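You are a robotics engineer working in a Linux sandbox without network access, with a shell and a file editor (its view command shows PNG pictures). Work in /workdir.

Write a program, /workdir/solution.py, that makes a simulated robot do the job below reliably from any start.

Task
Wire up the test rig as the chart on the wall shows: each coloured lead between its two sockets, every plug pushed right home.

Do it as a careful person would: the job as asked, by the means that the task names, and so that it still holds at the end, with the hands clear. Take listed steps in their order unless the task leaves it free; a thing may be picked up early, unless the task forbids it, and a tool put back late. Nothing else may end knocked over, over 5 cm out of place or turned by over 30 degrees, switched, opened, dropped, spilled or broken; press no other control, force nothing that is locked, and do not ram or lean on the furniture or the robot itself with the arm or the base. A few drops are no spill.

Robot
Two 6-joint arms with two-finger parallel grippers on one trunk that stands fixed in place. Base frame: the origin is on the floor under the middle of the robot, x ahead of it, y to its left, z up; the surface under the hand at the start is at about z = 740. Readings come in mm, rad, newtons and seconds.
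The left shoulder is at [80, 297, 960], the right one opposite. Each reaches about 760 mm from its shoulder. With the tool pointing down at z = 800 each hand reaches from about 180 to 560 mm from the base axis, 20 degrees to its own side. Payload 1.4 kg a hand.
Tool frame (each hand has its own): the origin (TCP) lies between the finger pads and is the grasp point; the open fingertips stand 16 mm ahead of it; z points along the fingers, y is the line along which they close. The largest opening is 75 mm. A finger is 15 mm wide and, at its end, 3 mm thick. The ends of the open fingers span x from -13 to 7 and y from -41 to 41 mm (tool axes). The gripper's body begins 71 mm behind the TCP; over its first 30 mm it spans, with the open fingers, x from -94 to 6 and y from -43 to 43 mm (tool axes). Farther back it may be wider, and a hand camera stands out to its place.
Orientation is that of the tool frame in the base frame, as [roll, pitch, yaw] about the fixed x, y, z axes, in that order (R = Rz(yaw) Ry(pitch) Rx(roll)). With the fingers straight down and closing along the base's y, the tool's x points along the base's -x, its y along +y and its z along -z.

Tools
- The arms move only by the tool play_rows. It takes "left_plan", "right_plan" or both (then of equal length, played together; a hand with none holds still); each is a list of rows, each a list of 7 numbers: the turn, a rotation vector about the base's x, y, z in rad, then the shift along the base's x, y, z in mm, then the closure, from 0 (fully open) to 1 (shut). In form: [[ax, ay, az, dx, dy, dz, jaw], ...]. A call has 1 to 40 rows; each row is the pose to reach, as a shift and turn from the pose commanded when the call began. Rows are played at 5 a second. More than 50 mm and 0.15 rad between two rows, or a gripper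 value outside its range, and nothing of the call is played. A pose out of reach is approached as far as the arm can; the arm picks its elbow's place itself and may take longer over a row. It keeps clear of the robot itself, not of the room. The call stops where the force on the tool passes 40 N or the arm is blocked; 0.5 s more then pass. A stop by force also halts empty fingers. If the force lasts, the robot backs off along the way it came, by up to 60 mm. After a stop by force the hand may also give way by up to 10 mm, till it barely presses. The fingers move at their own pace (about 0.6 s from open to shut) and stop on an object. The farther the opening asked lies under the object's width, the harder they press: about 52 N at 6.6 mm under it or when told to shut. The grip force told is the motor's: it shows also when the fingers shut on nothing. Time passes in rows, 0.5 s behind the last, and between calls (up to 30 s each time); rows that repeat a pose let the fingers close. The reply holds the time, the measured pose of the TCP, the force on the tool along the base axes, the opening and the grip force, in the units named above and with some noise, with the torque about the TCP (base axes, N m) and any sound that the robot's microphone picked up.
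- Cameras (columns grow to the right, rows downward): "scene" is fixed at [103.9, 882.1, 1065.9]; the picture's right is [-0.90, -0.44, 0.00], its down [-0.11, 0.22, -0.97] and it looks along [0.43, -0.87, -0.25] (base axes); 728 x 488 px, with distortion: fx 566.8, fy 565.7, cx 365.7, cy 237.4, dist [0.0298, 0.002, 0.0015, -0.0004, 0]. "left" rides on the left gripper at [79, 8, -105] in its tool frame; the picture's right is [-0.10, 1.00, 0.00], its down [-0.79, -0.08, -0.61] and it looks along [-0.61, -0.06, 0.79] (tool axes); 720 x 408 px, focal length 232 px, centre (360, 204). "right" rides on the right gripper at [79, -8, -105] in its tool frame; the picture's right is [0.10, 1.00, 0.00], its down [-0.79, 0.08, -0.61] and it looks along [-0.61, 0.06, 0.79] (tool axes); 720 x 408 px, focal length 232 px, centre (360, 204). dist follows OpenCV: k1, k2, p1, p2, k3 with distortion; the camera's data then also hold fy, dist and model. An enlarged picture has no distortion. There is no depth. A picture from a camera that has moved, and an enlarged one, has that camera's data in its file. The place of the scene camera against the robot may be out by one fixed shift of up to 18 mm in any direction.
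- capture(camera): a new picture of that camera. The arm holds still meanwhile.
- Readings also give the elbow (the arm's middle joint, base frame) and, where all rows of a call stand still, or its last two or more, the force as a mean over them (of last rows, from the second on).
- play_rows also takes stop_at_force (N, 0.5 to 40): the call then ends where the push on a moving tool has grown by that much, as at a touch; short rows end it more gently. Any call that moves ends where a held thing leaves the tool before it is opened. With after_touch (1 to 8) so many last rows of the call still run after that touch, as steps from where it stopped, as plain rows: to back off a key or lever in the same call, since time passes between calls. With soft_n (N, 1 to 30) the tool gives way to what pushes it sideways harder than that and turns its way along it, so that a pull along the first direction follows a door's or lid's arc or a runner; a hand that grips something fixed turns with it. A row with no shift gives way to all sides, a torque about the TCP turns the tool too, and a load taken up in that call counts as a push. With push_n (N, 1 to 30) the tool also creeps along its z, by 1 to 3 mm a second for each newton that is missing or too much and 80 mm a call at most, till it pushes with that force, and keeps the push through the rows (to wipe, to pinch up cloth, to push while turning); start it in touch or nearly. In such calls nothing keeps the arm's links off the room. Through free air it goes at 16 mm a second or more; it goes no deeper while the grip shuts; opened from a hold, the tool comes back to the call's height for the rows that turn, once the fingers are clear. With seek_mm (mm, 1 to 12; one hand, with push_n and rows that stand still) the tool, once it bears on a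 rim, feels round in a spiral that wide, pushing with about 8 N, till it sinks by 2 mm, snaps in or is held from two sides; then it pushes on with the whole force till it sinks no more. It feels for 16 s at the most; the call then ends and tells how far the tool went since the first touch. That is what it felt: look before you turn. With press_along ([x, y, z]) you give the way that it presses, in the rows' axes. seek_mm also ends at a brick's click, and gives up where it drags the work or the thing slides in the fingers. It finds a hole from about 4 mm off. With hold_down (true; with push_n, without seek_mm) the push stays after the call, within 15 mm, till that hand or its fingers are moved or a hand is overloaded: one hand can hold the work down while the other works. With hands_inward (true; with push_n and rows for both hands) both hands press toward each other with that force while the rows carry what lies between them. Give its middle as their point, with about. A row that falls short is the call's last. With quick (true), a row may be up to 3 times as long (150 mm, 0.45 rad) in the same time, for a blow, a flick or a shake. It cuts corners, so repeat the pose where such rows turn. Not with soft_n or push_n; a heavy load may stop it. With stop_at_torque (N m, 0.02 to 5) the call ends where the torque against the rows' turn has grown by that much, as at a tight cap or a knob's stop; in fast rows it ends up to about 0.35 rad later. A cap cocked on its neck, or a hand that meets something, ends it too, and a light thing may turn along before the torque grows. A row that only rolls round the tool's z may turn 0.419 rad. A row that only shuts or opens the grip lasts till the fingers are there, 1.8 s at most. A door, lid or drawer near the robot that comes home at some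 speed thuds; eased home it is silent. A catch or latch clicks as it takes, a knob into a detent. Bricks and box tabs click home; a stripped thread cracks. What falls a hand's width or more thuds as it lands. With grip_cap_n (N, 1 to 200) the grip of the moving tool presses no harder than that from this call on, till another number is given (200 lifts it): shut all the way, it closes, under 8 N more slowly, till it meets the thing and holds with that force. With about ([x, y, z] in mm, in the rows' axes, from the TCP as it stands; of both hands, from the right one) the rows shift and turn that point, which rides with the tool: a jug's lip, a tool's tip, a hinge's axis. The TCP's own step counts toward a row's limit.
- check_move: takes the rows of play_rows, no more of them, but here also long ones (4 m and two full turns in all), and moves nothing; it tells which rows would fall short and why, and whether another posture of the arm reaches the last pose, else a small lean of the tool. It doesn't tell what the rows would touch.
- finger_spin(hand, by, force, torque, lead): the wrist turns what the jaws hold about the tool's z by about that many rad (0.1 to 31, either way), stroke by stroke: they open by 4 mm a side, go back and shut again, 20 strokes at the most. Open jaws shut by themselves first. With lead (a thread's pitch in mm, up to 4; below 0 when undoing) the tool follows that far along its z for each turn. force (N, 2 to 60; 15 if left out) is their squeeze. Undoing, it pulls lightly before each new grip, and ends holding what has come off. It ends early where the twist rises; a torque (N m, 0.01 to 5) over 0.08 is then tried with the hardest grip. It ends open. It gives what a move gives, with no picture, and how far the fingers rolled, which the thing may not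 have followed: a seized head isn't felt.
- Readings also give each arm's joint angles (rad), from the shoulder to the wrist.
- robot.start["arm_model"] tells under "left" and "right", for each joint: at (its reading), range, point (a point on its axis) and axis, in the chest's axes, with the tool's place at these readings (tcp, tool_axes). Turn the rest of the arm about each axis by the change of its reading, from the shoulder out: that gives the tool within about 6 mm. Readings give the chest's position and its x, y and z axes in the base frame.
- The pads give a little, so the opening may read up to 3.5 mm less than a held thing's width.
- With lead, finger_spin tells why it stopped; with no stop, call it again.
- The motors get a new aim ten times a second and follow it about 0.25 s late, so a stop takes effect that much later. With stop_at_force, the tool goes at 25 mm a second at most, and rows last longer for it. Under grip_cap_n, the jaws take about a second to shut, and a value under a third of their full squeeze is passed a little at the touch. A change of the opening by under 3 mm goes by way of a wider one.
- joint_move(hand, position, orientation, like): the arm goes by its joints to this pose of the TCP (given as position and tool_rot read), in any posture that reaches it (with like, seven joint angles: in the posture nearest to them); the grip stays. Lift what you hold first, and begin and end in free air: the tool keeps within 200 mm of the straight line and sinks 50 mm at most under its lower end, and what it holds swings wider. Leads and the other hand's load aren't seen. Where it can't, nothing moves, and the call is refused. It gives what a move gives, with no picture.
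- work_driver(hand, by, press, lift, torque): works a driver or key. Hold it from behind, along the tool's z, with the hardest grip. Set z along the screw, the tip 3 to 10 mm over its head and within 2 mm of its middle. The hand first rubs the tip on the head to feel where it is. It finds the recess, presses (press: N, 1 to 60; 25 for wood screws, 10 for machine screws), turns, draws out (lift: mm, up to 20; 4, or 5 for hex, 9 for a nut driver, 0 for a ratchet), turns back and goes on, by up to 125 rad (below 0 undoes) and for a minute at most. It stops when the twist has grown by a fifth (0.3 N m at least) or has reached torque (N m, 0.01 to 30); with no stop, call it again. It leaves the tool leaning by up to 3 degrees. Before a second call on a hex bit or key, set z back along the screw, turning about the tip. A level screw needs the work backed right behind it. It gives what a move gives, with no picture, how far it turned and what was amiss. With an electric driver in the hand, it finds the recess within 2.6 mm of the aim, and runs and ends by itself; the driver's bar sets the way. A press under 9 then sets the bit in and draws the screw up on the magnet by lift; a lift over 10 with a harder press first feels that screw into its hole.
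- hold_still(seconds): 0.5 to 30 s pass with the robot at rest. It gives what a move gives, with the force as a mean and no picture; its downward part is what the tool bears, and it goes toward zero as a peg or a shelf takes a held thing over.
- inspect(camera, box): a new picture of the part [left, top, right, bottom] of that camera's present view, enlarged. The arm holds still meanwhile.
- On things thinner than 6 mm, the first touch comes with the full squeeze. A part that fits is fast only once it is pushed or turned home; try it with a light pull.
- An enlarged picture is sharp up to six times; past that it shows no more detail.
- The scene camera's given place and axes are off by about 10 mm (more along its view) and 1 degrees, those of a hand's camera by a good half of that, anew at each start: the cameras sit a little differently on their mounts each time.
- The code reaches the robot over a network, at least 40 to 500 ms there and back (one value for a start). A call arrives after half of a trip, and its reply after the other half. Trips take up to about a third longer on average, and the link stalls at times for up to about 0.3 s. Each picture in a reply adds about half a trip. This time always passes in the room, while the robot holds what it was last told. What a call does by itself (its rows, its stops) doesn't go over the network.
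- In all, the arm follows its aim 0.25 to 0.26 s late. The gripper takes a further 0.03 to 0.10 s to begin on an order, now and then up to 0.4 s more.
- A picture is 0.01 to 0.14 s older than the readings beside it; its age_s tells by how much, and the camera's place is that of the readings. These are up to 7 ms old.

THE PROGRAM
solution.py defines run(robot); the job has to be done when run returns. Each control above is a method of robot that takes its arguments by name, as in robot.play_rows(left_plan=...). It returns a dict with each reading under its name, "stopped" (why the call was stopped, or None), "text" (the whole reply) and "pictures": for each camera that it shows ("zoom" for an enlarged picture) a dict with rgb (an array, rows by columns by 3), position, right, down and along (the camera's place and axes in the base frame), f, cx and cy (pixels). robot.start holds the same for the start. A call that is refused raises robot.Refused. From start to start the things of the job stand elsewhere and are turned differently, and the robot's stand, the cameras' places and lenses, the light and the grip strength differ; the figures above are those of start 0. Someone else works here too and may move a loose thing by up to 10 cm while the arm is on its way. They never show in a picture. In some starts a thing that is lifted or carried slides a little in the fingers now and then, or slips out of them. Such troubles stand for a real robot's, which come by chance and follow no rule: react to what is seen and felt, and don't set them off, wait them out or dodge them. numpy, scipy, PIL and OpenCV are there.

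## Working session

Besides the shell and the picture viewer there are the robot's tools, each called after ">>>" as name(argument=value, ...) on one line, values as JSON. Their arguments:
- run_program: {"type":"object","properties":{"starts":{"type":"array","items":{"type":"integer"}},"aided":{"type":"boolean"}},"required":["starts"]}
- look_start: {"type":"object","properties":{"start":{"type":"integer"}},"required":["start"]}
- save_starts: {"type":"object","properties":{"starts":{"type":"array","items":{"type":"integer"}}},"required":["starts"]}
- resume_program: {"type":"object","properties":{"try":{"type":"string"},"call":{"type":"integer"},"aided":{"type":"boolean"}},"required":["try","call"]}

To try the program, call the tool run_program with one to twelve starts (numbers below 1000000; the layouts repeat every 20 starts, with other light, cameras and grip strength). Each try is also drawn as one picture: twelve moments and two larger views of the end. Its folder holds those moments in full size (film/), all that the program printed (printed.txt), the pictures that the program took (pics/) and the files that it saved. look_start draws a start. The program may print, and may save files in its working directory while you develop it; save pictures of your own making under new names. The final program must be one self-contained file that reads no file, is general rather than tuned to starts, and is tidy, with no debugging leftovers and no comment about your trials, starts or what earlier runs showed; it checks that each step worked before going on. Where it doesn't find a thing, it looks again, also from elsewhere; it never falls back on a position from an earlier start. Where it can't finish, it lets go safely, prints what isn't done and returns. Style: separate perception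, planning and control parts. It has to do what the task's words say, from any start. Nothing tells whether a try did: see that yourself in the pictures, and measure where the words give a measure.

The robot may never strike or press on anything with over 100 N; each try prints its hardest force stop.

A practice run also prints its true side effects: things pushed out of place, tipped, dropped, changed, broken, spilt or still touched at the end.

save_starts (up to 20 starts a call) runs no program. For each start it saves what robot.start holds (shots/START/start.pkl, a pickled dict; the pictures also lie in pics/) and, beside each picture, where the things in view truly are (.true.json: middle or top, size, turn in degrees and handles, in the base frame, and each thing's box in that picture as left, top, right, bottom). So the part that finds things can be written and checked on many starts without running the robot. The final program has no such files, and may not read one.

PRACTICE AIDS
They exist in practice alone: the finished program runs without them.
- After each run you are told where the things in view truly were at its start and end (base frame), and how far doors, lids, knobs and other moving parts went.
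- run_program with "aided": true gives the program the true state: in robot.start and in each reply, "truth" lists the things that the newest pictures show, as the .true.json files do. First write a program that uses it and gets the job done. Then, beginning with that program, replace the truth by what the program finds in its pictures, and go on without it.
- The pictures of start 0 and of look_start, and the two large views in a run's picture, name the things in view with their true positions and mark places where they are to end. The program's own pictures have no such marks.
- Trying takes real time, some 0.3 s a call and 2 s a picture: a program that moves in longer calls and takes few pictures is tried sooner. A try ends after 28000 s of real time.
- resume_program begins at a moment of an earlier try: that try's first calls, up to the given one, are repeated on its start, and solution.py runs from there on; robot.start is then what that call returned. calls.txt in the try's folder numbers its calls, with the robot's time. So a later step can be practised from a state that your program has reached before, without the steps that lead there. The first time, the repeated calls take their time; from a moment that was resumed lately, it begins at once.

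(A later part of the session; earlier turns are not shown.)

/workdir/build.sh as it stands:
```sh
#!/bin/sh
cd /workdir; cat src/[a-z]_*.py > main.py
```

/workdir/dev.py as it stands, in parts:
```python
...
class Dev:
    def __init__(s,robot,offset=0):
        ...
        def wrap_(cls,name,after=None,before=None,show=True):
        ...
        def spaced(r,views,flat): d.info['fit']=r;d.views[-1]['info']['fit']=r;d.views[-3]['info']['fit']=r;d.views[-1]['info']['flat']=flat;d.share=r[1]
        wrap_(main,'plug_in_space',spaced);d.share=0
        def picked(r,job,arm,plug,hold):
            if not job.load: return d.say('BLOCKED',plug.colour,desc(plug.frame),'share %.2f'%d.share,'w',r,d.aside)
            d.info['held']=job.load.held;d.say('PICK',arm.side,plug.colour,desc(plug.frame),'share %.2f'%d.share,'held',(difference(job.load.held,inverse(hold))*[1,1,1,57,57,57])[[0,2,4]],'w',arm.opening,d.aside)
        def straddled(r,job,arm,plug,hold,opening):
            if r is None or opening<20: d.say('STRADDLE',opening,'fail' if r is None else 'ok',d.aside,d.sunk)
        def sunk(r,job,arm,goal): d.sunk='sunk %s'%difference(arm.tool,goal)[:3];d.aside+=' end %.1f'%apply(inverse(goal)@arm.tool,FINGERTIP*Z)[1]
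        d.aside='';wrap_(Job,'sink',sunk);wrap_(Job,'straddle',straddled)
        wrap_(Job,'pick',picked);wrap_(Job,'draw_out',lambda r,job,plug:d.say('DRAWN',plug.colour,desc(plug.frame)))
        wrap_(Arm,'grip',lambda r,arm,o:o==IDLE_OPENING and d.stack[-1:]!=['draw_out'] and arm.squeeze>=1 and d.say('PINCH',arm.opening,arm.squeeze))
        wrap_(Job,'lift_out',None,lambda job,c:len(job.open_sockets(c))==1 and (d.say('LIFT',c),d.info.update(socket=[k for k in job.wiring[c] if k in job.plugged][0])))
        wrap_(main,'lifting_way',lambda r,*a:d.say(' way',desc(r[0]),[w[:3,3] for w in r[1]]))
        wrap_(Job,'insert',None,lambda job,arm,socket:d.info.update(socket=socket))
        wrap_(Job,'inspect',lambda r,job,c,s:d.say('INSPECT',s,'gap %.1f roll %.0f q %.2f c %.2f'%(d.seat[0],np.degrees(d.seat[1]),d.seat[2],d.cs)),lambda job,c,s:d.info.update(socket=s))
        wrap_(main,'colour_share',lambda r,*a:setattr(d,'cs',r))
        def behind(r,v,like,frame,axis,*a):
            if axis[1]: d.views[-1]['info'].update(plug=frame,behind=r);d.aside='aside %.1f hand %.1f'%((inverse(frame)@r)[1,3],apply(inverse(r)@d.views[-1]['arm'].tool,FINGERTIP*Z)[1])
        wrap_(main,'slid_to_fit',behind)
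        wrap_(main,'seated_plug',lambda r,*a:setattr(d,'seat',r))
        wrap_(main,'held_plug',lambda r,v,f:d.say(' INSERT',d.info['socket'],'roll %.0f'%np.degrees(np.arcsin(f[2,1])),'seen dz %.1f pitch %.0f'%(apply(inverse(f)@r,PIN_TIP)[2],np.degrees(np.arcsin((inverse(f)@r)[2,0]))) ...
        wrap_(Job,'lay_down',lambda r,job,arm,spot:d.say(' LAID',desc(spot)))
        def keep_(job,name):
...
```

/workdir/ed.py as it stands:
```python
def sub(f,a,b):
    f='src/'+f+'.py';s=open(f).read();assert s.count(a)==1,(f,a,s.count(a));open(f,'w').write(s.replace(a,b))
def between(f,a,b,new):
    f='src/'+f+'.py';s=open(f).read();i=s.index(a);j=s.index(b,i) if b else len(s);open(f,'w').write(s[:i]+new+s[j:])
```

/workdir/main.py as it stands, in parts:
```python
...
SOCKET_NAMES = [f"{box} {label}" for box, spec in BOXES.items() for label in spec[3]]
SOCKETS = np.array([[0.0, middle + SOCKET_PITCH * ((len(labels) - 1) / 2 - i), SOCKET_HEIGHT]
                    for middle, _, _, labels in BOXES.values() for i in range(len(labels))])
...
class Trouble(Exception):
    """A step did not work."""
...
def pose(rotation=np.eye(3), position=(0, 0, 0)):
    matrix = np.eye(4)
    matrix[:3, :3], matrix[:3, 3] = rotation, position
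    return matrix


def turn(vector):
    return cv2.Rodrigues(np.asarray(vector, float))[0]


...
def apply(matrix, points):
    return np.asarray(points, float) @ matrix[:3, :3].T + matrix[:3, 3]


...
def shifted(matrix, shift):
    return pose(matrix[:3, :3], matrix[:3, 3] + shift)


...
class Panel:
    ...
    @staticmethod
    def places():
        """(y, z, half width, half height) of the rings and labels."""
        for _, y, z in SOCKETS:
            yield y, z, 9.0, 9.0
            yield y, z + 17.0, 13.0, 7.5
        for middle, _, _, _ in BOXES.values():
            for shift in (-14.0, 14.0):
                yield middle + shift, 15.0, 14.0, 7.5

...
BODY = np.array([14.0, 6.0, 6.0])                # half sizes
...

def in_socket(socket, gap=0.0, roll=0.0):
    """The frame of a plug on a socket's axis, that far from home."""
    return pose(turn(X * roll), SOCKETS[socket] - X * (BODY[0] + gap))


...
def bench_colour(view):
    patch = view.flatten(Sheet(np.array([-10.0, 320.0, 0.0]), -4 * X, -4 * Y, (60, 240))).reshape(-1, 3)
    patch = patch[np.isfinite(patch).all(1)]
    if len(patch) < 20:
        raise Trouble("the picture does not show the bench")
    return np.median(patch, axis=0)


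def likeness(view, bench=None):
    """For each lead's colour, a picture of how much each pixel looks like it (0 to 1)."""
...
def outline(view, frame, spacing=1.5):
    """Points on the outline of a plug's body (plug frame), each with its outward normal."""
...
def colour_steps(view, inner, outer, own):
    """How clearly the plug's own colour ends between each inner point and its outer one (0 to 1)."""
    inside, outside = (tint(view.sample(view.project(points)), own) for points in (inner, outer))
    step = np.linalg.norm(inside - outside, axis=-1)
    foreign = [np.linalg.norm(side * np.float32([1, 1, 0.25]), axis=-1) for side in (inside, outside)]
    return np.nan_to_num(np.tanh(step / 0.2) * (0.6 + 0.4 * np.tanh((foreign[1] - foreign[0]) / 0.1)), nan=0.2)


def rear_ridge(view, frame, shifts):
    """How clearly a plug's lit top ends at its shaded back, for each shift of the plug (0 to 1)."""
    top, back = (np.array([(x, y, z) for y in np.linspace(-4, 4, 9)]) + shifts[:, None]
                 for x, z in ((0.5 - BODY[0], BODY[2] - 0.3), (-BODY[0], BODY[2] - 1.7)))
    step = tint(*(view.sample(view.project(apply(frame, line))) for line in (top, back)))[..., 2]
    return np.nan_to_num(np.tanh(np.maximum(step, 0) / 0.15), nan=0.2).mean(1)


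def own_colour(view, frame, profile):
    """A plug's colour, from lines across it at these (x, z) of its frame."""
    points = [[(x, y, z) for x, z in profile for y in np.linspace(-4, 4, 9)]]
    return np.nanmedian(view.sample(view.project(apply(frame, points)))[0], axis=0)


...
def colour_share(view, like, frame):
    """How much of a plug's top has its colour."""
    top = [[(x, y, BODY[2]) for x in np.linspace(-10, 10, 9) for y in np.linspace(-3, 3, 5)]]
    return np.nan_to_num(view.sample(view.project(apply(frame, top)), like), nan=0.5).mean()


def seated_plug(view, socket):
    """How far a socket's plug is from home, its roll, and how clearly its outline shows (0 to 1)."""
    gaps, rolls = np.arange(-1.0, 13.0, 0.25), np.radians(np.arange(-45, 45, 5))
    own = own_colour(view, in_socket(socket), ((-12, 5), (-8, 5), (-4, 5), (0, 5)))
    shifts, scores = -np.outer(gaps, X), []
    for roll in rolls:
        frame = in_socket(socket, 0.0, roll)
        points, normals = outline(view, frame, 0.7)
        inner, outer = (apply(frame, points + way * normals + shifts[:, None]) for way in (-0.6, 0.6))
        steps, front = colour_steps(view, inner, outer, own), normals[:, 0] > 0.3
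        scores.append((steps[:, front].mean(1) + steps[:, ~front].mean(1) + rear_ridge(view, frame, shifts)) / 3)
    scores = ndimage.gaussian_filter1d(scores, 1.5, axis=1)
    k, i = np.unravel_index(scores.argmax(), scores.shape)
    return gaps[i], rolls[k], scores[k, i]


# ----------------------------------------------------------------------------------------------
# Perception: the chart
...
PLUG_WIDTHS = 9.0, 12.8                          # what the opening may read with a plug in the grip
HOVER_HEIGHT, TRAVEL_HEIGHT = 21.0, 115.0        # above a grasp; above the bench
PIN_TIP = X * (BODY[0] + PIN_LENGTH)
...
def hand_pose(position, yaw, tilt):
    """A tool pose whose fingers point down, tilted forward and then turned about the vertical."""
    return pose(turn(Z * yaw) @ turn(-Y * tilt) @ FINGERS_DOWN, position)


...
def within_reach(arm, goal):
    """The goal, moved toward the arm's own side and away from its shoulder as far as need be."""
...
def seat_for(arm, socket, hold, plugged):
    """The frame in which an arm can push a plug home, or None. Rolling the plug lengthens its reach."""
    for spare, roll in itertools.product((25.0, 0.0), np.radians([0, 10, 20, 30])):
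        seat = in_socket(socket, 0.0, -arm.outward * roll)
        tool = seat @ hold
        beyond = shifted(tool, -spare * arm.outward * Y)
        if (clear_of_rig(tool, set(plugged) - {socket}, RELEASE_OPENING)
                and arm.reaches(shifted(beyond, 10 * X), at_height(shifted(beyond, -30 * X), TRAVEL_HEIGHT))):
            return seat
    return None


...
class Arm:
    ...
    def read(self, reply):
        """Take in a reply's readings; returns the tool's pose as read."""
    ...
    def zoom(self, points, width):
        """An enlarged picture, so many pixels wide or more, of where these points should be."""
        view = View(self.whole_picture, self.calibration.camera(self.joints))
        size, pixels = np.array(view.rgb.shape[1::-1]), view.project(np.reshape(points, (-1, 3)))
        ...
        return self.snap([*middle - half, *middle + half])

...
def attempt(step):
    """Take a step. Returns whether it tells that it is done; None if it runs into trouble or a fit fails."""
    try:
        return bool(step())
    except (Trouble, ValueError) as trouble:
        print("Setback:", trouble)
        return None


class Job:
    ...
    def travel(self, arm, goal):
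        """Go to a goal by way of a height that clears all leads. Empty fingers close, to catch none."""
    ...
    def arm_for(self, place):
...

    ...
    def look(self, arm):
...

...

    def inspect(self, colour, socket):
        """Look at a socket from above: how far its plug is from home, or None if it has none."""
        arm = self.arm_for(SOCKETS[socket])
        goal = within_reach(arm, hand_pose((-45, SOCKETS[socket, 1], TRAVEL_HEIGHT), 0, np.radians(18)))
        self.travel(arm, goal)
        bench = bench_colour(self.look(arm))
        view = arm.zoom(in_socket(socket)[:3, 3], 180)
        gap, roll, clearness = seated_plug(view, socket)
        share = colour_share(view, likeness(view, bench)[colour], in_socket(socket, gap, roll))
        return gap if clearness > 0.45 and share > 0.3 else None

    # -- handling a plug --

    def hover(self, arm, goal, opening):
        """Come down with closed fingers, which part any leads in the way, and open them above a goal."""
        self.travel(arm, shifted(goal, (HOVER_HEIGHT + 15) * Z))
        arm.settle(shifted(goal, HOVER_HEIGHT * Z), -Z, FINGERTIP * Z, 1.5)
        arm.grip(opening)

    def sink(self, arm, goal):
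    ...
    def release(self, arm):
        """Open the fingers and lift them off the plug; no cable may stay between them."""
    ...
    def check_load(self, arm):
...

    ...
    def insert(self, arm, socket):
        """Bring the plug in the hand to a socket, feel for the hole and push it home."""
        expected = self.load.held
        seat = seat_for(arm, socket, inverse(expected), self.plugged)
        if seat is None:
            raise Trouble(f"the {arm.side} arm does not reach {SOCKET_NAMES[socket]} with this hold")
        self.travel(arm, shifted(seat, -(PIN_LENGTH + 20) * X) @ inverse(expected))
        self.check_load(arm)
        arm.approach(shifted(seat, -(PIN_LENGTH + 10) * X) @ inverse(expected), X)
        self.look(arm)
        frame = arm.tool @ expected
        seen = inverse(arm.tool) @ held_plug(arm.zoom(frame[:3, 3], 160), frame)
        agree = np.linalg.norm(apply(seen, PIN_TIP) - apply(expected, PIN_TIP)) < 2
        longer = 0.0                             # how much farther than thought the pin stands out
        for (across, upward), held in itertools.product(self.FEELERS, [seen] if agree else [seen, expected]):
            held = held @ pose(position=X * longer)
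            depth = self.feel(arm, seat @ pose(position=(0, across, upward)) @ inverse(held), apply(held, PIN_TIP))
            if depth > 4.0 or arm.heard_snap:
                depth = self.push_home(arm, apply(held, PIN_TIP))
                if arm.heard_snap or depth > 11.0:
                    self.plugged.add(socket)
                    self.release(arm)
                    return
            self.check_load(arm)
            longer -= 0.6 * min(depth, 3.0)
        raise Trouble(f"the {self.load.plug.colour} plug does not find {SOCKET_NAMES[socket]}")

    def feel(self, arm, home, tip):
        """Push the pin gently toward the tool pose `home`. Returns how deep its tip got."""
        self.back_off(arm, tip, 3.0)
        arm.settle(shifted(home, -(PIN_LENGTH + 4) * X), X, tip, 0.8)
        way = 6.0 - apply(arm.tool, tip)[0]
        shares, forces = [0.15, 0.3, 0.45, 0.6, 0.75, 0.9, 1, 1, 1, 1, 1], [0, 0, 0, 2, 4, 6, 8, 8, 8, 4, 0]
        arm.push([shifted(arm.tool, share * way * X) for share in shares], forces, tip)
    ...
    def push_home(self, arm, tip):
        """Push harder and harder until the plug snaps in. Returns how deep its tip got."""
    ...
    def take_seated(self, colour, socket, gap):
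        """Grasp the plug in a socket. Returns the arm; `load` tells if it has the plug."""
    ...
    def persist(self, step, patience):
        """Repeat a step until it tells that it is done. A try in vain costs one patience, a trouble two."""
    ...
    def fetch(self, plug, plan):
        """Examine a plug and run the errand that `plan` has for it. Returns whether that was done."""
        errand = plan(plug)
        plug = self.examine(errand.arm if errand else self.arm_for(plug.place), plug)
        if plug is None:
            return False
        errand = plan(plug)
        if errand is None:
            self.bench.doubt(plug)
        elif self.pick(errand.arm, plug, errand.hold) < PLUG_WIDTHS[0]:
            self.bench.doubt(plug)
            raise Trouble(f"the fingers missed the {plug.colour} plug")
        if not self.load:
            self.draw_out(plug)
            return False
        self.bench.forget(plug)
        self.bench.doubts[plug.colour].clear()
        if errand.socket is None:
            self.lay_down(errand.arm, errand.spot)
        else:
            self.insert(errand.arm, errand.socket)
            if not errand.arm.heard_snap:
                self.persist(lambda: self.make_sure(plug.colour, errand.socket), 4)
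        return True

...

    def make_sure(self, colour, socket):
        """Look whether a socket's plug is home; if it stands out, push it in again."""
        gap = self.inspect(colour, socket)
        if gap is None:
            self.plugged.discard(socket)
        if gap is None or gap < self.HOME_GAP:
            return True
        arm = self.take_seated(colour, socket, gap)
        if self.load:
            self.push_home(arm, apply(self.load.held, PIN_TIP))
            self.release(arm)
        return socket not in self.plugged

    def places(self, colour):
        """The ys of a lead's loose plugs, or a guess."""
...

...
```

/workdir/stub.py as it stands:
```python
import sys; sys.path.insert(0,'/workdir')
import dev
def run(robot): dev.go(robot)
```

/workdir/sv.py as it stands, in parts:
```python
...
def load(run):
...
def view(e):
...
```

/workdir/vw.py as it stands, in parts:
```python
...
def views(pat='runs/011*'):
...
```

```bash
cd /workdir; cat mv.py; python3 t25.py; grep -h INSPECT runs/02[1-5]*/trace.txt | awk '{print $6,$10,$12}' | python3 -c "
import sys,numpy as np
a=np.array([l.split() for l in sys.stdin],float);print(len(a));print(np.percentile(a,[0,1,5,25,50,75,95,99,100],axis=0).round(2))"
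```

```text
"""mv.py COLS SCALE RUN:a-b[z|w] ... -> v/m.png"""
import sys
from sv import *
ims=[]
for a in sys.argv[3:]:
    run,rng=a.split(':');kind=rng[-1] if rng[-1] in 'zw' else '';rng=rng.rstrip('zw');lo,_,hi=rng.partition('-')
    for e in load(run):
        if int(lo)<=e['n']<=int(hi or lo) and kind in('','z' if e['zoom'] else 'w'):
            ims.append(label(view(e).rgb[::-1,::-1][(60 if not e['zoom'] else 0):],'%s %d %s'%(run[-2:],e['n'],'/'.join(e['stack'][1:-1]))))
grid(ims,int(sys.argv[1]),'v/m.png',float(sys.argv[2]))
575 [158.51953 156.69531 118.     ]
[217. 239. 214.] [-0.1   0.16  0.42]
[217. 238. 214.] [-0.1   0.17  0.42]
591 [171.44336 155.0625  123.36719]
[197. 109.  52.] [ 0.47 -0.45 -0.33]
[198. 110.  56.] [ 0.46 -0.4  -0.3 ]
578 95 [ 2.17 -5.65  3.18  0.02  0.01 -0.01] -1.0 0.0 0.6908863 0.66817564
591 102 [-0.79  1.32  1.63 -0.01  0.02 -0.  ] -1.0 -25.0 0.3966414 0.73497015
575 94 [-0.76  2.73  4.89 -0.01  0.01 -0.03] -1.0 -14.999999999999998 0.70558906 0.932655
321
[[-1.    0.61  0.58]
 [-1.    0.63  0.67]
 [-0.5   0.7   0.76]
 [ 0.2   0.86  0.9 ]
 [ 0.5   0.91  0.95]
 [ 0.8   0.95  0.97]
 [ 1.2   0.97  0.99]
 [ 1.74  0.98  0.99]
 [ 2.8   0.99  1.  ]]
```

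View /workdir/v/m.png

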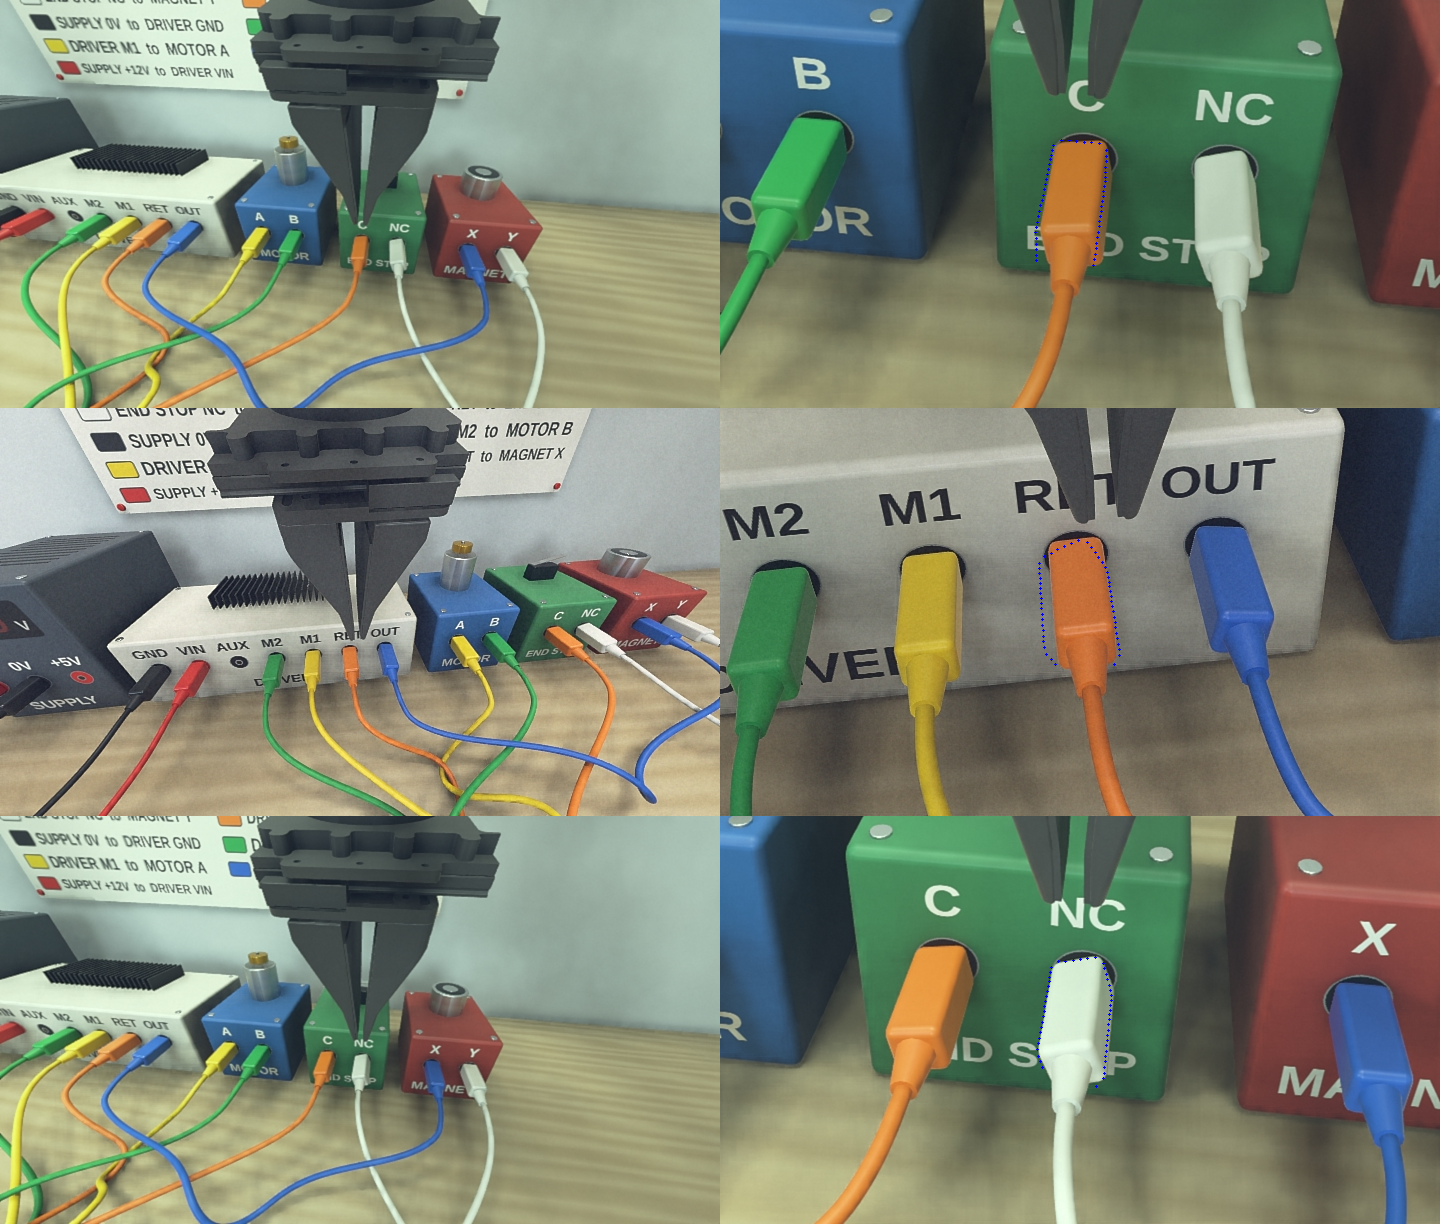

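```bash
cd /workdir; for r in runs/02[67]*; do echo "$(basename $r) calls $(wc -l < $r/calls.txt): $(cat $r/printed.txt | sed 's/Setback: //' | cut -c1-60 | uniq -c | sed 's/^ *//' | tr '\n' '|' | cut -c1-330)"; done
```

```text
026_start200 calls 531: 1 All leads are wired.|
026_start201 calls 612: 1 All leads are wired.|
026_start202 calls 575: 1 All leads are wired.|
026_start203 calls 574: 1 All leads are wired.|
026_start204 calls 536: 1 All leads are wired.|
026_start205 calls 577: 1 All leads are wired.|
026_start206 calls 1106: 2 something holds the right hand back|1 the white plug does not find MAGNET Y|1 All leads are wired.|
026_start207 calls 611: 1 All leads are wired.|
026_start208 calls 613: 1 All leads are wired.|
026_start209 calls 652: 1 the yellow plug swerves off its way|1 All leads are wired.|
026_start210 calls 1130: 3 something holds the right hand back|1 no arm can take the yellow plug|1 something holds the right hand back|1 no arm can take the yellow plug|1 the left arm does not reach END STOP NC with this hold|1 no arm can take the yellow plug|1 All leads are wired.|
026_start211 calls 563: 1 All leads are wired.|
027_start212 calls 516: 1 All leads are wired.|
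027_start213 calls 669: 1 the yellow plug does not find DRIVER M1|1 All leads are wired.|
027_start214 calls 621: 1 All leads are wired.|
027_start215 calls 1599: 1 no loose orange plug is to be seen|1 the fingers missed the orange plug|1 the orange plug hangs among other leads|1 the fingers missed the orange plug|1 Not done: no plug is seen to be home in DRIVER RET|
027_start216 calls 581: 1 All leads are wired.|
027_start217 calls 674: 1 All leads are wired.|
027_start218 calls 728: 1 the blue plug does not find DRIVER OUT|1 the yellow plug hangs among other leads|1 All leads are wired.|
027_start219 calls 741: 1 All leads are wired.|
027_start226 calls 684: 3 something holds the right hand back|1 All leads are wired.|
027_start230 calls 884: 1 no arm can take the blue plug|1 something holds the right hand back|1 no arm can take the yellow plug|1 All leads are wired.|
027_start237 calls 640: 2 the orange plug hangs among other leads|1 All leads are wired.|
027_start239 calls 645: 1 no arm can take the orange plug|1 All leads are wired.|
```

```bash
cd /workdir; cat > t26.py <<'E'
import glob,pickle,sys,time
from sv import *
from multiprocessing import Pool
def seated2(view, socket):
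    gaps, asides, rolls = np.arange(-1.0, 13.0, 0.25), np.arange(-3, 3.1, 0.75), np.radians(np.arange(-45, 45, 5))
    own = own_colour(view, in_socket(socket), ((-12, 5), (-8, 5), (-4, 5), (0, 5)))
    scores = np.empty((len(rolls), len(asides), len(gaps)))
    for (k, roll), (j, aside) in itertools.product(enumerate(rolls), enumerate(asides)):
        frame, shifts = shifted(in_socket(socket, 0.0, roll), aside * Y), -np.outer(gaps, X)
        points, normals = outline(view, frame, 0.7)
        inner, outer = (apply(frame, points + way * normals + shifts[:, None]) for way in (-0.6, 0.6))
        steps, front = colour_steps(view, inner, outer, own), normals[:, 0] > 0.3
        scores[k, j] = (steps[:, front].mean(1) + steps[:, ~front].mean(1) + rear_ridge(view, frame, shifts)) / 3 - 0.015 * abs(aside)
    scores = ndimage.gaussian_filter1d(scores, 1.5, axis=2)
    k, j, i = np.unravel_index(scores.argmax(), scores.shape)
    return gaps[i], rolls[k], scores[k, j, i], asides[j]
def one(run):
    out=[]
    E=load(run)
    for a,e in zip(E,E[1:]):
        if 'inspect' in e['stack'] and e['zoom']:
            v=view(e);s=e['info']['socket'];t=time.time()
            r=[*seated_plug(v,s),*seated2(v,s),time.time()-t]
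            v.camera=shifted(v.camera,2*Y);r+=[*seated_plug(v,s),*seated2(v,s)]
            out.append((run,e['n'],s,r))
    return out
if __name__=='__main__':
    R=[r for r in sorted(glob.glob('runs/02[1-5]*')) if os.path.exists(r+'/views.pkl')]
    with Pool(4) as p: O=sum(p.map(one,R),[])
    pickle.dump(O,open('/tmp/o26.pkl','wb'))
    a=np.array([o[3] for o in O]);print(len(a));np.set_printoptions(precision=2)
    print(np.percentile(a,[0,1,5,25,50,75,95,99,100],axis=0))
E
nproc; timeout 550 python3 t26.py
```

```text
2
321
[[-1.   -0.61  0.61 -1.   -0.61  0.62 -1.5   0.48 -1.   -0.61  0.42 -1.   -0.52  0.6   0.75]
 [-1.   -0.35  0.64 -1.   -0.35  0.65 -0.75  0.61 -1.   -0.44  0.47 -1.   -0.35  0.62  0.75]
 [-0.5  -0.17  0.7  -0.5  -0.17  0.7  -0.75  0.69 -1.   -0.35  0.54 -0.5  -0.17  0.68  1.5 ]
 [ 0.25  0.    0.86  0.25  0.    0.87  0.    0.93  0.   -0.26  0.6   0.25 -0.09  0.84  1.5 ]
 [ 0.5   0.    0.91  0.5   0.    0.92  0.    0.99  0.25 -0.17  0.66  0.5   0.    0.89  1.5 ]
 [ 0.75  0.    0.95  0.75  0.    0.95  0.    1.05  0.5  -0.17  0.71  0.75  0.    0.92  2.25]
 [ 1.25  0.17  0.97  1.25  0.09  0.97  0.    1.12  1.    0.    0.76  1.25  0.09  0.94  2.25]
 [ 1.7   0.26  0.98  1.7   0.26  0.98  0.75  1.2   1.5   0.17  0.82  1.75  0.35  0.95  3.  ]
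 [ 2.75  0.44  0.99  2.75  0.44  0.99  0.75  1.26  2.75  0.26  0.86  2.5   0.52  0.96  3.  ]]
```

```bash
cd /workdir; cat > /tmp/e1.py <<'E'
from ed import *
between('e_held','def seated_plug(',None,'''def seated_plug(view, socket):
    """The frame of a socket's plug, how far it is from home, and how clearly its outline shows (0 to 1)."""
    gaps = np.arange(-1.0, 13.0, 0.25)
    own = own_colour(view, in_socket(socket), ((-12, 5), (-8, 5), (-4, 5), (0, 5)))
    shifts, fits = -np.outer(gaps, X), []
    for roll, aside in itertools.product(np.radians(np.arange(-45, 45, 5)), np.arange(-3, 3.1, 0.75)):
        frame = shifted(in_socket(socket, roll), aside * Y)
        points, normals = outline(view, frame, 0.7)
        inner, outer = (apply(frame, points + way * normals + shifts[:, None]) for way in (-0.6, 0.6))
        steps, front = colour_steps(view, inner, outer, own), normals[:, 0] > 0.3
        scores = (steps[:, front].mean(1) + steps[:, ~front].mean(1) + rear_ridge(view, frame, shifts)) / 3
        scores = ndimage.gaussian_filter1d(scores, 1.5) - 0.015 * abs(aside)
        fits.append((shifted(frame, shifts[scores.argmax()]), gaps[scores.argmax()], scores.max()))
    return max(fits, key=lambda fit: fit[2])


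''')
sub('d_plugs','''def in_socket(socket, gap=0.0, roll=0.0):
    """The frame of a plug on a socket's axis, that far from home."""
    return pose(turn(X * roll), SOCKETS[socket] - X * (BODY[0] + gap))
''','''def in_socket(socket, roll=0.0):
    """The frame of a plug that is home in a socket."""
    return pose(turn(X * roll), SOCKETS[socket] - X * BODY[0])
''')
sub('g_plan','in_socket(socket, 0.0, -arm.outward * roll)','in_socket(socket, -arm.outward * roll)')
between('m_job','    def inspect(','    # -- handling a plug --','''    def inspect(self, colour, socket):
        """Look at a socket from above: how far its plug is from home, or None if no plug shows there."""
        arm = self.arm_for(SOCKETS[socket])
        for x, aside in ((-45, 0), (-60, 35 * arm.outward)):
            goal = hand_pose((x, SOCKETS[socket, 1] + aside, TRAVEL_HEIGHT), 0, np.radians(18))
            self.travel(arm, within_reach(arm, goal))
            bench = bench_colour(self.look(arm))
            view = arm.zoom(in_socket(socket)[:3, 3], 180)
            frame, gap, clearness = seated_plug(view, socket)
            if clearness > 0.5 and colour_share(view, likeness(view, bench)[colour], frame) > 0.3:
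                return gap
        return None

''')
between('m_job','    def make_sure(','    def places(','''    def make_sure(self, colour, socket):
        """Look whether a socket's plug is home. If it does not look so, feel for it and push it in again."""
        gap = self.inspect(colour, socket)
        if gap is not None and gap < self.HOME_GAP:
            return True
        arm = self.take_seated(colour, socket, gap or 0.0)
        if self.load:
            self.push_home(arm, apply(self.load.held, PIN_TIP))
            self.release(arm)
        return socket not in self.plugged

''')
E
python3 /tmp/e1.py; grep -n "in_socket(" src/*.py; for r in 025_start137 025_start130 024_start70 024_start119; do echo == $r; grep -c . runs/$r/trace.txt; grep -E "TROUBLE|STOP" runs/$r/trace.txt | cut -c1-150; done; grep -l "holds the" runs/02[0-5]*/trace.txt
```

```text
src/d_plugs.py:47:def in_socket(socket, roll=0.0):
src/e_held.py:149:    own = own_colour(view, in_socket(socket), ((-12, 5), (-8, 5), (-4, 5), (0, 5)))
src/e_held.py:152:        frame = shifted(in_socket(socket, roll), aside * Y)
src/g_plan.py:75:        seat = in_socket(socket, -arm.outward * roll)
src/m_job.py:111:            seated = any(np.linalg.norm((frame - in_socket(socket))[:3, 3]) < 15 for socket in self.plugged)
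src/m_job.py:124:            view = arm.zoom(in_socket(socket)[:3, 3], 180)
== 025_start137
119
302 557s STOP ['draw_out', 'grip'] stopped in row 3 (left hand): the held thing left the tool; the commanded pose is now the measured one
== 025_start130
150
581 1074s TROUBLE something holds the right hand back
== 024_start70
166
401 784s TROUBLE the yellow plug does not find DRIVER M1
== 024_start119
160
368 839s STOP ['next_lead', 'draw_out'] stopped in row 5 (left hand): the held thing left the tool; the commanded pose is now the measured one
368 839s TROUBLE the left arm was stopped on its way
runs/021_start79/trace.txt
runs/021_start99/trace.txt
runs/024_start139/trace.txt
runs/024_start74/trace.txt
runs/025_start130/trace.txt
```

```bash
cd /workdir; cat > /tmp/e2.py <<'E'
from ed import *
sub('m_job','''                depth = self.push_home(arm, apply(held, PIN_TIP))
                if arm.heard_snap or depth > 11.0:
                    self.plugged.add(socket)
                    self.release(arm)
                    return
            self.check_load(arm)
            longer -= 0.6 * min(depth, 3.0)
        raise Trouble(f"the {self.load.plug.colour} plug does not find {SOCKET_NAMES[socket]}")
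''','''                depth = self.push_home(arm, apply(held, PIN_TIP))
            if arm.heard_snap or depth > 11.0 or arm.opening < PLUG_WIDTHS[0]:
                self.leave_in(arm, socket)
                return
            longer -= 0.6 * min(depth, 3.0)
        raise Trouble(f"the {self.load.plug.colour} plug does not find {SOCKET_NAMES[socket]}")

    def leave_in(self, arm, socket):
        """Let go of a plug at its socket. Unless it has snapped in, make sure that it is there and home."""
        colour = self.load.plug.colour
        self.plugged.add(socket)
        self.release(arm)
        if not arm.heard_snap:
            self.persist(lambda: self.make_sure(colour, socket), 4)
''')
sub('m_job','''            if not errand.arm.heard_snap:
                self.persist(lambda: self.make_sure(plug.colour, errand.socket), 4)
''','')
s=open('dev.py').read()
s=s.replace("'gap %.1f roll %.0f q %.2f c %.2f'%(d.seat[0],np.degrees(d.seat[1]),d.seat[2],d.cs))","'gap %.1f aside %.1f q %.2f c %.2f'%(d.seat[1],d.seat[0][1,3]-SOCKETS[s,1],d.seat[2],d.cs),r)")
s=s.replace("d.aside='';wrap_(Job,'sink'","d.cs=0;d.aside='';wrap_(Job,'sink'")
open('dev.py','w').write(s)
E
python3 /tmp/e2.py; ./build.sh; python3 dead.py; sed -n '/^575/,/^600/p' runs/025_start130/trace.txt | head -30; grep -B8 -A6 "holds the" runs/025_start130/trace.txt runs/024_start139/trace.txt runs/024_start74/trace.txt -h | cut -c1-170
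```

```text
unused local push aim
538 988s  LAID (-180 4 6.0) yaw 25 pitch 0
540 992s EXAMINE none blue (-22 -326 6.0) yaw -68 pitch 0 ['(-180 4 6.0) yaw 25 pitch 0']
553 1015s PICK left blue (-179 -4 6.0) yaw 51 pitch 0 share 0.97 held [-1.8  1.8 -0.4] w 10.8 aside 0.0 hand -0.2 end 0.1
557 1022s  INSERT 9 roll 0 seen dz -1.2 pitch -4
559 1028s  push 8 [-4.1  0.3 -0. ] -> [ 7.9 -0.4 -0.1] w 10.8 
560 1031s  push 18 [ 7.9 -0.4 -0.1] -> [13.4 -0.2  0.2] w 10.8 SNAP
576 1065s   settle [1.6, 2.1, 1.7, 2.4]
580 1070s PICK right blue (-136 -213 6.0) yaw -36 pitch -0 share 0.91 held [ 1.5 -0.4 -0.4] w 10.8 aside 0.0 hand -2.2 end -1.3
581 1074s TROUBLE something holds the right hand back
587 1085s  LAID (-100 -293 6.0) yaw 0 pitch 0
597 1104s   settle [1.9, 1.6, 0.7]
601 1109s PICK right blue (-90 -262 14.8) yaw -44 pitch 7 share 0.88 held [ 2.9 -2.1 -0.1] w 10.8 aside -3.0 hand 1.3 end 1.7
605 1116s  INSERT 14 roll 0 seen dz 0.3 pitch 1
607 1122s   settle [1.6, 0.7]
608 1124s  push 8 [-4.4 -0.4  0.4] -> [ 7.2 -0.1 -0.5] w 10.8 
--
472 852s  push 8 [-6.  -0.3 -1.9] -> [ 5.  -0.2 -1.9] w 10.9 SNAP
473 856s  push 18 [ 5.  -0.2 -1.9] -> [ 5.1 -0.2 -1.8] w 10.9 
474 858s STOP ['push_home', 'push'] stopped in row 10 (left hand): the arm was blocked; the commanded pose is now the measured one
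474 858s  push 24 [ 5.1 -0.2 -1.8] -> [ 5.2 -0.8 -0.8] w 10.9 
475 860s STOP ['push_home', 'push'] stopped in row 9 (left hand): the arm was blocked; the commanded pose is now the measured one
475 860s  push 30 [ 5.2 -0.8 -0.8] -> [ 7.4 -0.8  1.8] w 10.9 
480 873s   settle [3.7, 1.5, 0.3, 0.9]
481 876s  push 8 [1.4 0.6 3.3] -> [ 2.1 -0.2  3.5] w 10.9 
486 888s TROUBLE something holds the left hand back
488 891s STOP ['next_lead', 'lay_down'] stopped in row 4 (left hand): the force on the tool passed its limit at 51 N (the readings are from after the 
488 891s TROUBLE the left arm was stopped on its way
492 896s LIFT black
495 904s   settle [3.7, 3.4, 3.7, 3.3, 1.8, 1.3]
499 909s PICK left black (-14 96 42.0) yaw 0 pitch 0 share 0.81 held [ 0.5  0.7 -0.5] w 10.9 aside 1.0 hand -0.8 end -0.5
500 912s SOUND ['heard: pop']
--
304 553s  push 8 [-4.   0.8  2.3] -> [ 0.1  0.8 -2.4] w 11.1 
307 560s  push 8 [-3.8 -0.7 -1.4] -> [-0.2 -1.1 -5.3] w 11.1 
310 567s  push 8 [-3.8  1.8 -1.6] -> [-0.   1.4 -5.8] w 11.1 
313 574s  push 8 [-5.1 -2.4  1. ] -> [ 0.2 -3.  -3. ] w 10.7 
316 581s  push 8 [-3.6  2.1  3. ] -> [6.5 3.  1.4] w 10.7 
317 584s  push 18 [6.5 3.  1.4] -> [7.2 3.2 0.9] w 10.7 
318 588s  push 24 [7.2 3.2 0.9] -> [7.3 2.9 1.1] w 10.7 
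319 592s  push 30 [7.3 2.9 1.1] -> [7.7 2.6 1.1] w 10.7 
324 605s TROUBLE something holds the left hand back
331 619s  LAID (-120 -53 6.0) yaw 0 pitch 0
331 619s LIFT white
334 630s   settle [4.5, 3.8, 4.1, 3.9, 0.8]
338 635s PICK right white (-14 -290 42.0) yaw 0 pitch 0 share 0.80 held [ 0.1  0.7 -0.1] w 10.7 aside 0.0 hand -0.8 end 0.2
339 638s SOUND ['heard: pop']
339 638s  push -12 [13.  -0.1  0.9] -> [-5.4 -3.1 -4.5] w 10.7 
```

```bash
cd /workdir; cp stub.py solution.py
```

```text
(no output)
```

>>> run_program(starts=[215,206,210,226,230,218])

```text
start 215: the program ran to its end; ended at 1634 s after 801 calls; force stops 0; side effects: none; picture: runs/028_start215/film.png
truly, at the start (base frame, mm): green test lead middle [357.0, 425.0, 742.0]; green test plug middle [468.0, 408.0, 746.0], turned -110.0 degrees; green test plug middle [454.0, 368.0, 746.0], turned -110.0 degrees; red test lead middle [357.0, 315.0, 742.0]; red test plug middle [469.0, 322.0, 746.0], turned -97.0 degrees; red test plug middle [463.0, 281.0, 746.0], turned -97.0 degrees; white test lead middle [378.0, 220.0, 742.0]; white test plug middle [489.0, 209.0, 746.0], turned -106.0 degrees; white test plug middle [477.0, 168.0, 746.0], turned -106.0 degrees; black test lead middle [377.0, 104.0, 742.0]; black test plug middle [489.0, 107.0, 746.0], turned -99.0 degrees; black test plug middle [482.0, 65.0, 746.0], turned -99.0 degrees; orange test lead middle [368.0, -12.0, 744.0]; orange test plug middle [476.0, 21.0, 746.0], turned -83.0 degrees; orange test plug middle [478.0, -20.0, 746.0], turned -85.0 degrees; yellow test lead middle [320.0, -63.0, 743.0]
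truly, at the end (base frame, mm): green test lead middle [455.0, 90.0, 766.0]; green test plug middle [536.0, -8.0, 782.0], turned -90.0 degrees; green test plug middle [536.0, 188.0, 782.0], turned -90.0 degrees; red test lead middle [434.0, 331.0, 763.0]; red test plug middle [536.0, 410.0, 782.0], turned -90.0 degrees; red test plug middle [536.0, 252.0, 782.0], turned -90.0 degrees; white test lead middle [439.0, -145.0, 763.0]; white test plug middle [536.0, -196.0, 782.0], turned -90.0 degrees; white test plug middle [536.0, -102.0, 782.0], turned -90.0 degrees; black test lead middle [437.0, 328.0, 765.0]; black test plug middle [536.0, 284.0, 782.0], turned -90.0 degrees; black test plug middle [536.0, 378.0, 782.0], turned -90.0 degrees; orange test lead middle [450.0, 20.0, 764.0]; orange test plug middle [536.0, -70.0, 782.0], turned 91.0 degrees; orange test plug middle [536.0, 123.0, 782.0], turned -89.0 degrees; yellow test lead middle [442.0, 90.0, 769.0]
Setback: something holds the left hand back
Setback: something holds the right hand back
Setback: something holds the right hand back
Setback: the white plug hangs among other leads
All leads are wired.

start 206: the program ran to its end; ended at 1325 s after 683 calls; force stops 0; side effects: none; picture: runs/028_start206/film.png
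truly, at the start (base frame, mm): green test lead middle [368.0, 435.0, 742.0]; green test plug middle [478.0, 458.0, 746.0], turned -89.0 degrees; green test plug middle [479.0, 416.0, 746.0], turned -89.0 degrees; red test lead middle [378.0, 348.0, 742.0]; red test plug middle [487.0, 373.0, 746.0], turned -88.0 degrees; red test plug middle [489.0, 331.0, 746.0], turned -88.0 degrees; white test lead middle [362.0, 254.0, 742.0]; white test plug middle [474.0, 254.0, 746.0], turned -101.0 degrees; white test plug middle [467.0, 213.0, 746.0], turned -101.0 degrees; black test lead middle [392.0, 163.0, 743.0]; black test plug middle [503.0, 165.0, 746.0], turned -100.0 degrees; black test plug middle [495.0, 124.0, 746.0], turned -100.0 degrees; orange test lead middle [270.0, 142.0, 742.0]; orange test plug middle [382.0, 145.0, 746.0], turned -100.0 degrees; orange test plug middle [375.0, 103.0, 746.0], turned -100.0 degrees; yellow test lead middle [364.0, 7.0, 742.0]
truly, at the end (base frame, mm): green test lead middle [455.0, 140.0, 766.0]; green test plug middle [536.0, 42.0, 782.0], turned -90.0 degrees; green test plug middle [536.0, 238.0, 782.0], turned -90.0 degrees; red test lead middle [434.0, 381.0, 763.0]; red test plug middle [536.0, 460.0, 782.0], turned -90.0 degrees; red test plug middle [536.0, 302.0, 782.0], turned -90.0 degrees; white test lead middle [445.0, -83.0, 783.0]; white test plug middle [534.0, -146.0, 782.0], turned -90.0 degrees; white test plug middle [536.0, -52.0, 782.0], turned -90.0 degrees; black test lead middle [440.0, 381.0, 764.0]; black test plug middle [536.0, 334.0, 782.0], turned -90.0 degrees; black test plug middle [536.0, 428.0, 782.0], turned -90.0 degrees; orange test lead middle [440.0, 78.0, 762.0]; orange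 test plug middle [536.0, 174.0, 782.0], turned -89.0 degrees; orange test plug middle [536.0, -20.0, 782.0], turned -90.0 degrees; yellow test lead middle [441.0, 140.0, 769.0]
Setback: something holds the left hand back
All leads are wired.

start 210: the program ran to its end; ended at 1196 s after 686 calls; force stops 0; side effects: none; picture: runs/028_start210/film.png
truly, at the start (base frame, mm): green test lead middle [381.0, 298.0, 742.0]; green test plug middle [486.0, 337.0, 746.0], turned -80.0 degrees; green test plug middle [493.0, 295.0, 746.0], turned -80.0 degrees; red test lead middle [337.0, 150.0, 743.0]; red test plug middle [428.0, 209.0, 746.0], turned -75.0 degrees; red test plug middle [450.0, 171.0, 746.0], turned -68.0 degrees; white test lead middle [327.0, 121.0, 745.0]; white test plug middle [439.0, 107.0, 746.0], turned -106.0 degrees; white test plug middle [424.0, 68.0, 746.0], turned -105.0 degrees; black test lead middle [314.0, -16.0, 742.0]; black test plug middle [418.0, 26.0, 746.0], turned -79.0 degrees; black test plug middle [426.0, -16.0, 746.0], turned -79.0 degrees; orange test lead middle [325.0, -109.0, 744.0]; orange test plug middle [426.0, -59.0, 746.0], turned -75.0 degrees; orange test plug middle [435.0, -100.0, 746.0], turned -75.0 degrees; yellow test lead middle [288.0, -168.0, 743.0]
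truly, at the end (base frame, mm): green test lead middle [456.0, -10.0, 763.0]; green test plug middle [536.0, -108.0, 782.0], turned -91.0 degrees; green test plug middle [536.0, 88.0, 782.0], turned -90.0 degrees; red test lead middle [436.0, 224.0, 762.0]; red test plug middle [536.0, 310.0, 782.0], turned -90.0 degrees; red test plug middle [536.0, 152.0, 782.0], turned -89.0 degrees; white test lead middle [438.0, -228.0, 771.0]; white test plug middle [536.0, -296.0, 782.0], turned -91.0 degrees; white test plug middle [536.0, -202.0, 782.0], turned -91.0 degrees; black test lead middle [437.0, 227.0, 765.0]; black test plug middle [536.0, 184.0, 782.0], turned -90.0 degrees; black test plug middle [536.0, 278.0, 782.0], turned -90.0 degrees; orange test lead middle [446.0, -65.0, 758.0]; orange test plug middle [536.0, 24.0, 782.0], turned -90.0 degrees; orange test plug middle [536.0, -170.0, 782.0], turned -91.0 degrees; yellow test lead middle [460.0, -32.0, 768.0]
All leads are wired.

start 226: the program ran to its end; ended at 1076 s after 580 calls; force stops 0; side effects: none; picture: runs/028_start226/film.png
truly, at the start (base frame, mm): green test lead middle [368.0, 435.0, 742.0]; green test plug middle [478.0, 458.0, 746.0], turned -89.0 degrees; green test plug middle [479.0, 416.0, 746.0], turned -89.0 degrees; red test lead middle [378.0, 348.0, 742.0]; red test plug middle [487.0, 373.0, 746.0], turned -88.0 degrees; red test plug middle [489.0, 331.0, 746.0], turned -88.0 degrees; white test lead middle [362.0, 254.0, 742.0]; white test plug middle [474.0, 254.0, 746.0], turned -101.0 degrees; white test plug middle [467.0, 213.0, 746.0], turned -101.0 degrees; black test lead middle [392.0, 163.0, 743.0]; black test plug middle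 [503.0, 165.0, 746.0], turned -100.0 degrees; black test plug middle [495.0, 124.0, 746.0], turned -100.0 degrees; orange test lead middle [270.0, 142.0, 742.0]; orange test plug middle [382.0, 145.0, 746.0], turned -100.0 degrees; orange test plug middle [375.0, 103.0, 746.0], turned -100.0 degrees; yellow test lead middle [364.0, 7.0, 742.0]
truly, at the end (base frame, mm): green test lead middle [455.0, 140.0, 766.0]; green test plug middle [536.0, 42.0, 782.0], turned -90.0 degrees; green test plug middle [536.0, 238.0, 782.0], turned -90.0 degrees; red test lead middle [434.0, 381.0, 763.0]; red test plug middle [536.0, 460.0, 782.0], turned -90.0 degrees; red test plug middle [536.0, 302.0, 782.0], turned -90.0 degrees; white test lead middle [438.0, -100.0, 762.0]; white test plug middle [536.0, -146.0, 782.0], turned -90.0 degrees; white test plug middle [536.0, -52.0, 782.0], turned -90.0 degrees; black test lead middle [440.0, 381.0, 764.0]; black test plug middle [536.0, 334.0, 782.0], turned -90.0 degrees; black test plug middle [536.0, 428.0, 782.0], turned -90.0 degrees; orange test lead middle [456.0, 77.0, 763.0]; orange test plug middle [536.0, -20.0, 782.0], turned -90.0 degrees; orange test plug middle [536.0, 174.0, 782.0], turned -89.0 degrees; yellow test lead middle [441.0, 140.0, 769.0]
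All leads are wired.

start 230: the program ran to its end; ended at 1259 s after 697 calls; force stops 0; side effects: none; picture: runs/028_start230/film.png
truly, at the start (base frame, mm): green test lead middle [381.0, 298.0, 742.0]; green test plug middle [486.0, 337.0, 746.0], turned -80.0 degrees; green test plug middle [493.0, 295.0, 746.0], turned -80.0 degrees; red test lead middle [337.0, 150.0, 743.0]; red test plug middle [428.0, 209.0, 746.0], turned -75.0 degrees; red test plug middle [450.0, 171.0, 746.0], turned -68.0 degrees; white test lead middle [327.0, 121.0, 745.0]; white test plug middle [439.0, 107.0, 746.0], turned -106.0 degrees; white test plug middle [424.0, 68.0, 746.0], turned -105.0 degrees; black test lead middle [314.0, -16.0, 742.0]; black test plug middle [418.0, 26.0, 746.0], turned -79.0 degrees; black test plug middle [426.0, -16.0, 746.0], turned -79.0 degrees; orange test lead middle [325.0, -109.0, 744.0]; orange test plug middle [426.0, -59.0, 746.0], turned -75.0 degrees; orange test plug middle [435.0, -100.0, 746.0], turned -75.0 degrees; yellow test lead middle [288.0, -168.0, 743.0]
truly, at the end (base frame, mm): green test lead middle [459.0, -9.0, 763.0]; green test plug middle [536.0, -108.0, 782.0], turned -90.0 degrees; green test plug middle [536.0, 88.0, 782.0], turned -90.0 degrees; red test lead middle [435.0, 226.0, 762.0]; red test plug middle [536.0, 310.0, 782.0], turned -90.0 degrees; red test plug middle [536.0, 152.0, 782.0], turned -90.0 degrees; white test lead middle [448.0, -221.0, 770.0]; white test plug middle [535.0, -296.0, 782.0], turned -90.0 degrees; white test plug middle [536.0, -202.0, 782.0], turned -90.0 degrees; black test lead middle [437.0, 223.0, 765.0]; black test plug middle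 [536.0, 184.0, 782.0], turned -90.0 degrees; black test plug middle [536.0, 278.0, 782.0], turned -90.0 degrees; orange test lead middle [442.0, -66.0, 761.0]; orange test plug middle [536.0, 24.0, 782.0], turned -90.0 degrees; orange test plug middle [536.0, -170.0, 782.0], turned -91.0 degrees; yellow test lead middle [461.0, -49.0, 768.0]
Setback: the left arm does not reach END STOP NC with this hold
All leads are wired.

start 218: the program ran to its end; ended at 1050 s after 595 calls; force stops 0; side effects: none; picture: runs/028_start218/film.png
truly, at the start (base frame, mm): green test lead middle [333.0, 255.0, 742.0]; green test plug middle [438.0, 300.0, 746.0], turned -72.0 degrees; green test plug middle [440.0, 267.0, 746.0], turned -72.0 degrees; red test lead middle [375.0, 165.0, 742.0]; red test plug middle [483.0, 196.0, 746.0], turned -83.0 degrees; red test plug middle [486.0, 158.0, 746.0], turned -86.0 degrees; white test lead middle [373.0, 64.0, 742.0]; white test plug middle [481.0, 94.0, 746.0], turned -86.0 degrees; white test plug middle [484.0, 52.0, 746.0], turned -86.0 degrees; black test lead middle [371.0, -9.0, 742.0]; black test plug middle [481.0, 15.0, 746.0], turned -88.0 degrees; black test plug middle [482.0, -27.0, 746.0], turned -88.0 degrees; orange test lead middle [365.0, -97.0, 742.0]; orange test plug middle [473.0, -67.0, 746.0], turned -84.0 degrees; orange test plug middle [477.0, -109.0, 746.0], turned -87.0 degrees; yellow test lead middle [308.0, -207.0, 743.0]
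truly, at the end (base frame, mm): green test lead middle [458.0, -10.0, 762.0]; green test plug middle [536.0, -108.0, 782.0], turned -91.0 degrees; green test plug middle [536.0, 88.0, 782.0], turned -90.0 degrees; red test lead middle [434.0, 231.0, 763.0]; red test plug middle [536.0, 310.0, 782.0], turned -90.0 degrees; red test plug middle [536.0, 152.0, 782.0], turned -91.0 degrees; white test lead middle [437.0, -246.0, 765.0]; white test plug middle [536.0, -296.0, 782.0], turned -90.0 degrees; white test plug middle [536.0, -202.0, 782.0], turned -90.0 degrees; black test lead middle [437.0, 229.0, 765.0]; black test plug middle [536.0, 184.0, 782.0], turned -90.0 degrees; black test plug middle [536.0, 278.0, 782.0], turned -90.0 degrees; orange test lead middle [441.0, -75.0, 758.0]; orange test plug middle [536.0, 24.0, 782.0], turned -90.0 degrees; orange test plug middle [536.0, -170.0, 782.0], turned -90.0 degrees; yellow test lead middle [478.0, -50.0, 775.0]
All leads are wired.
```

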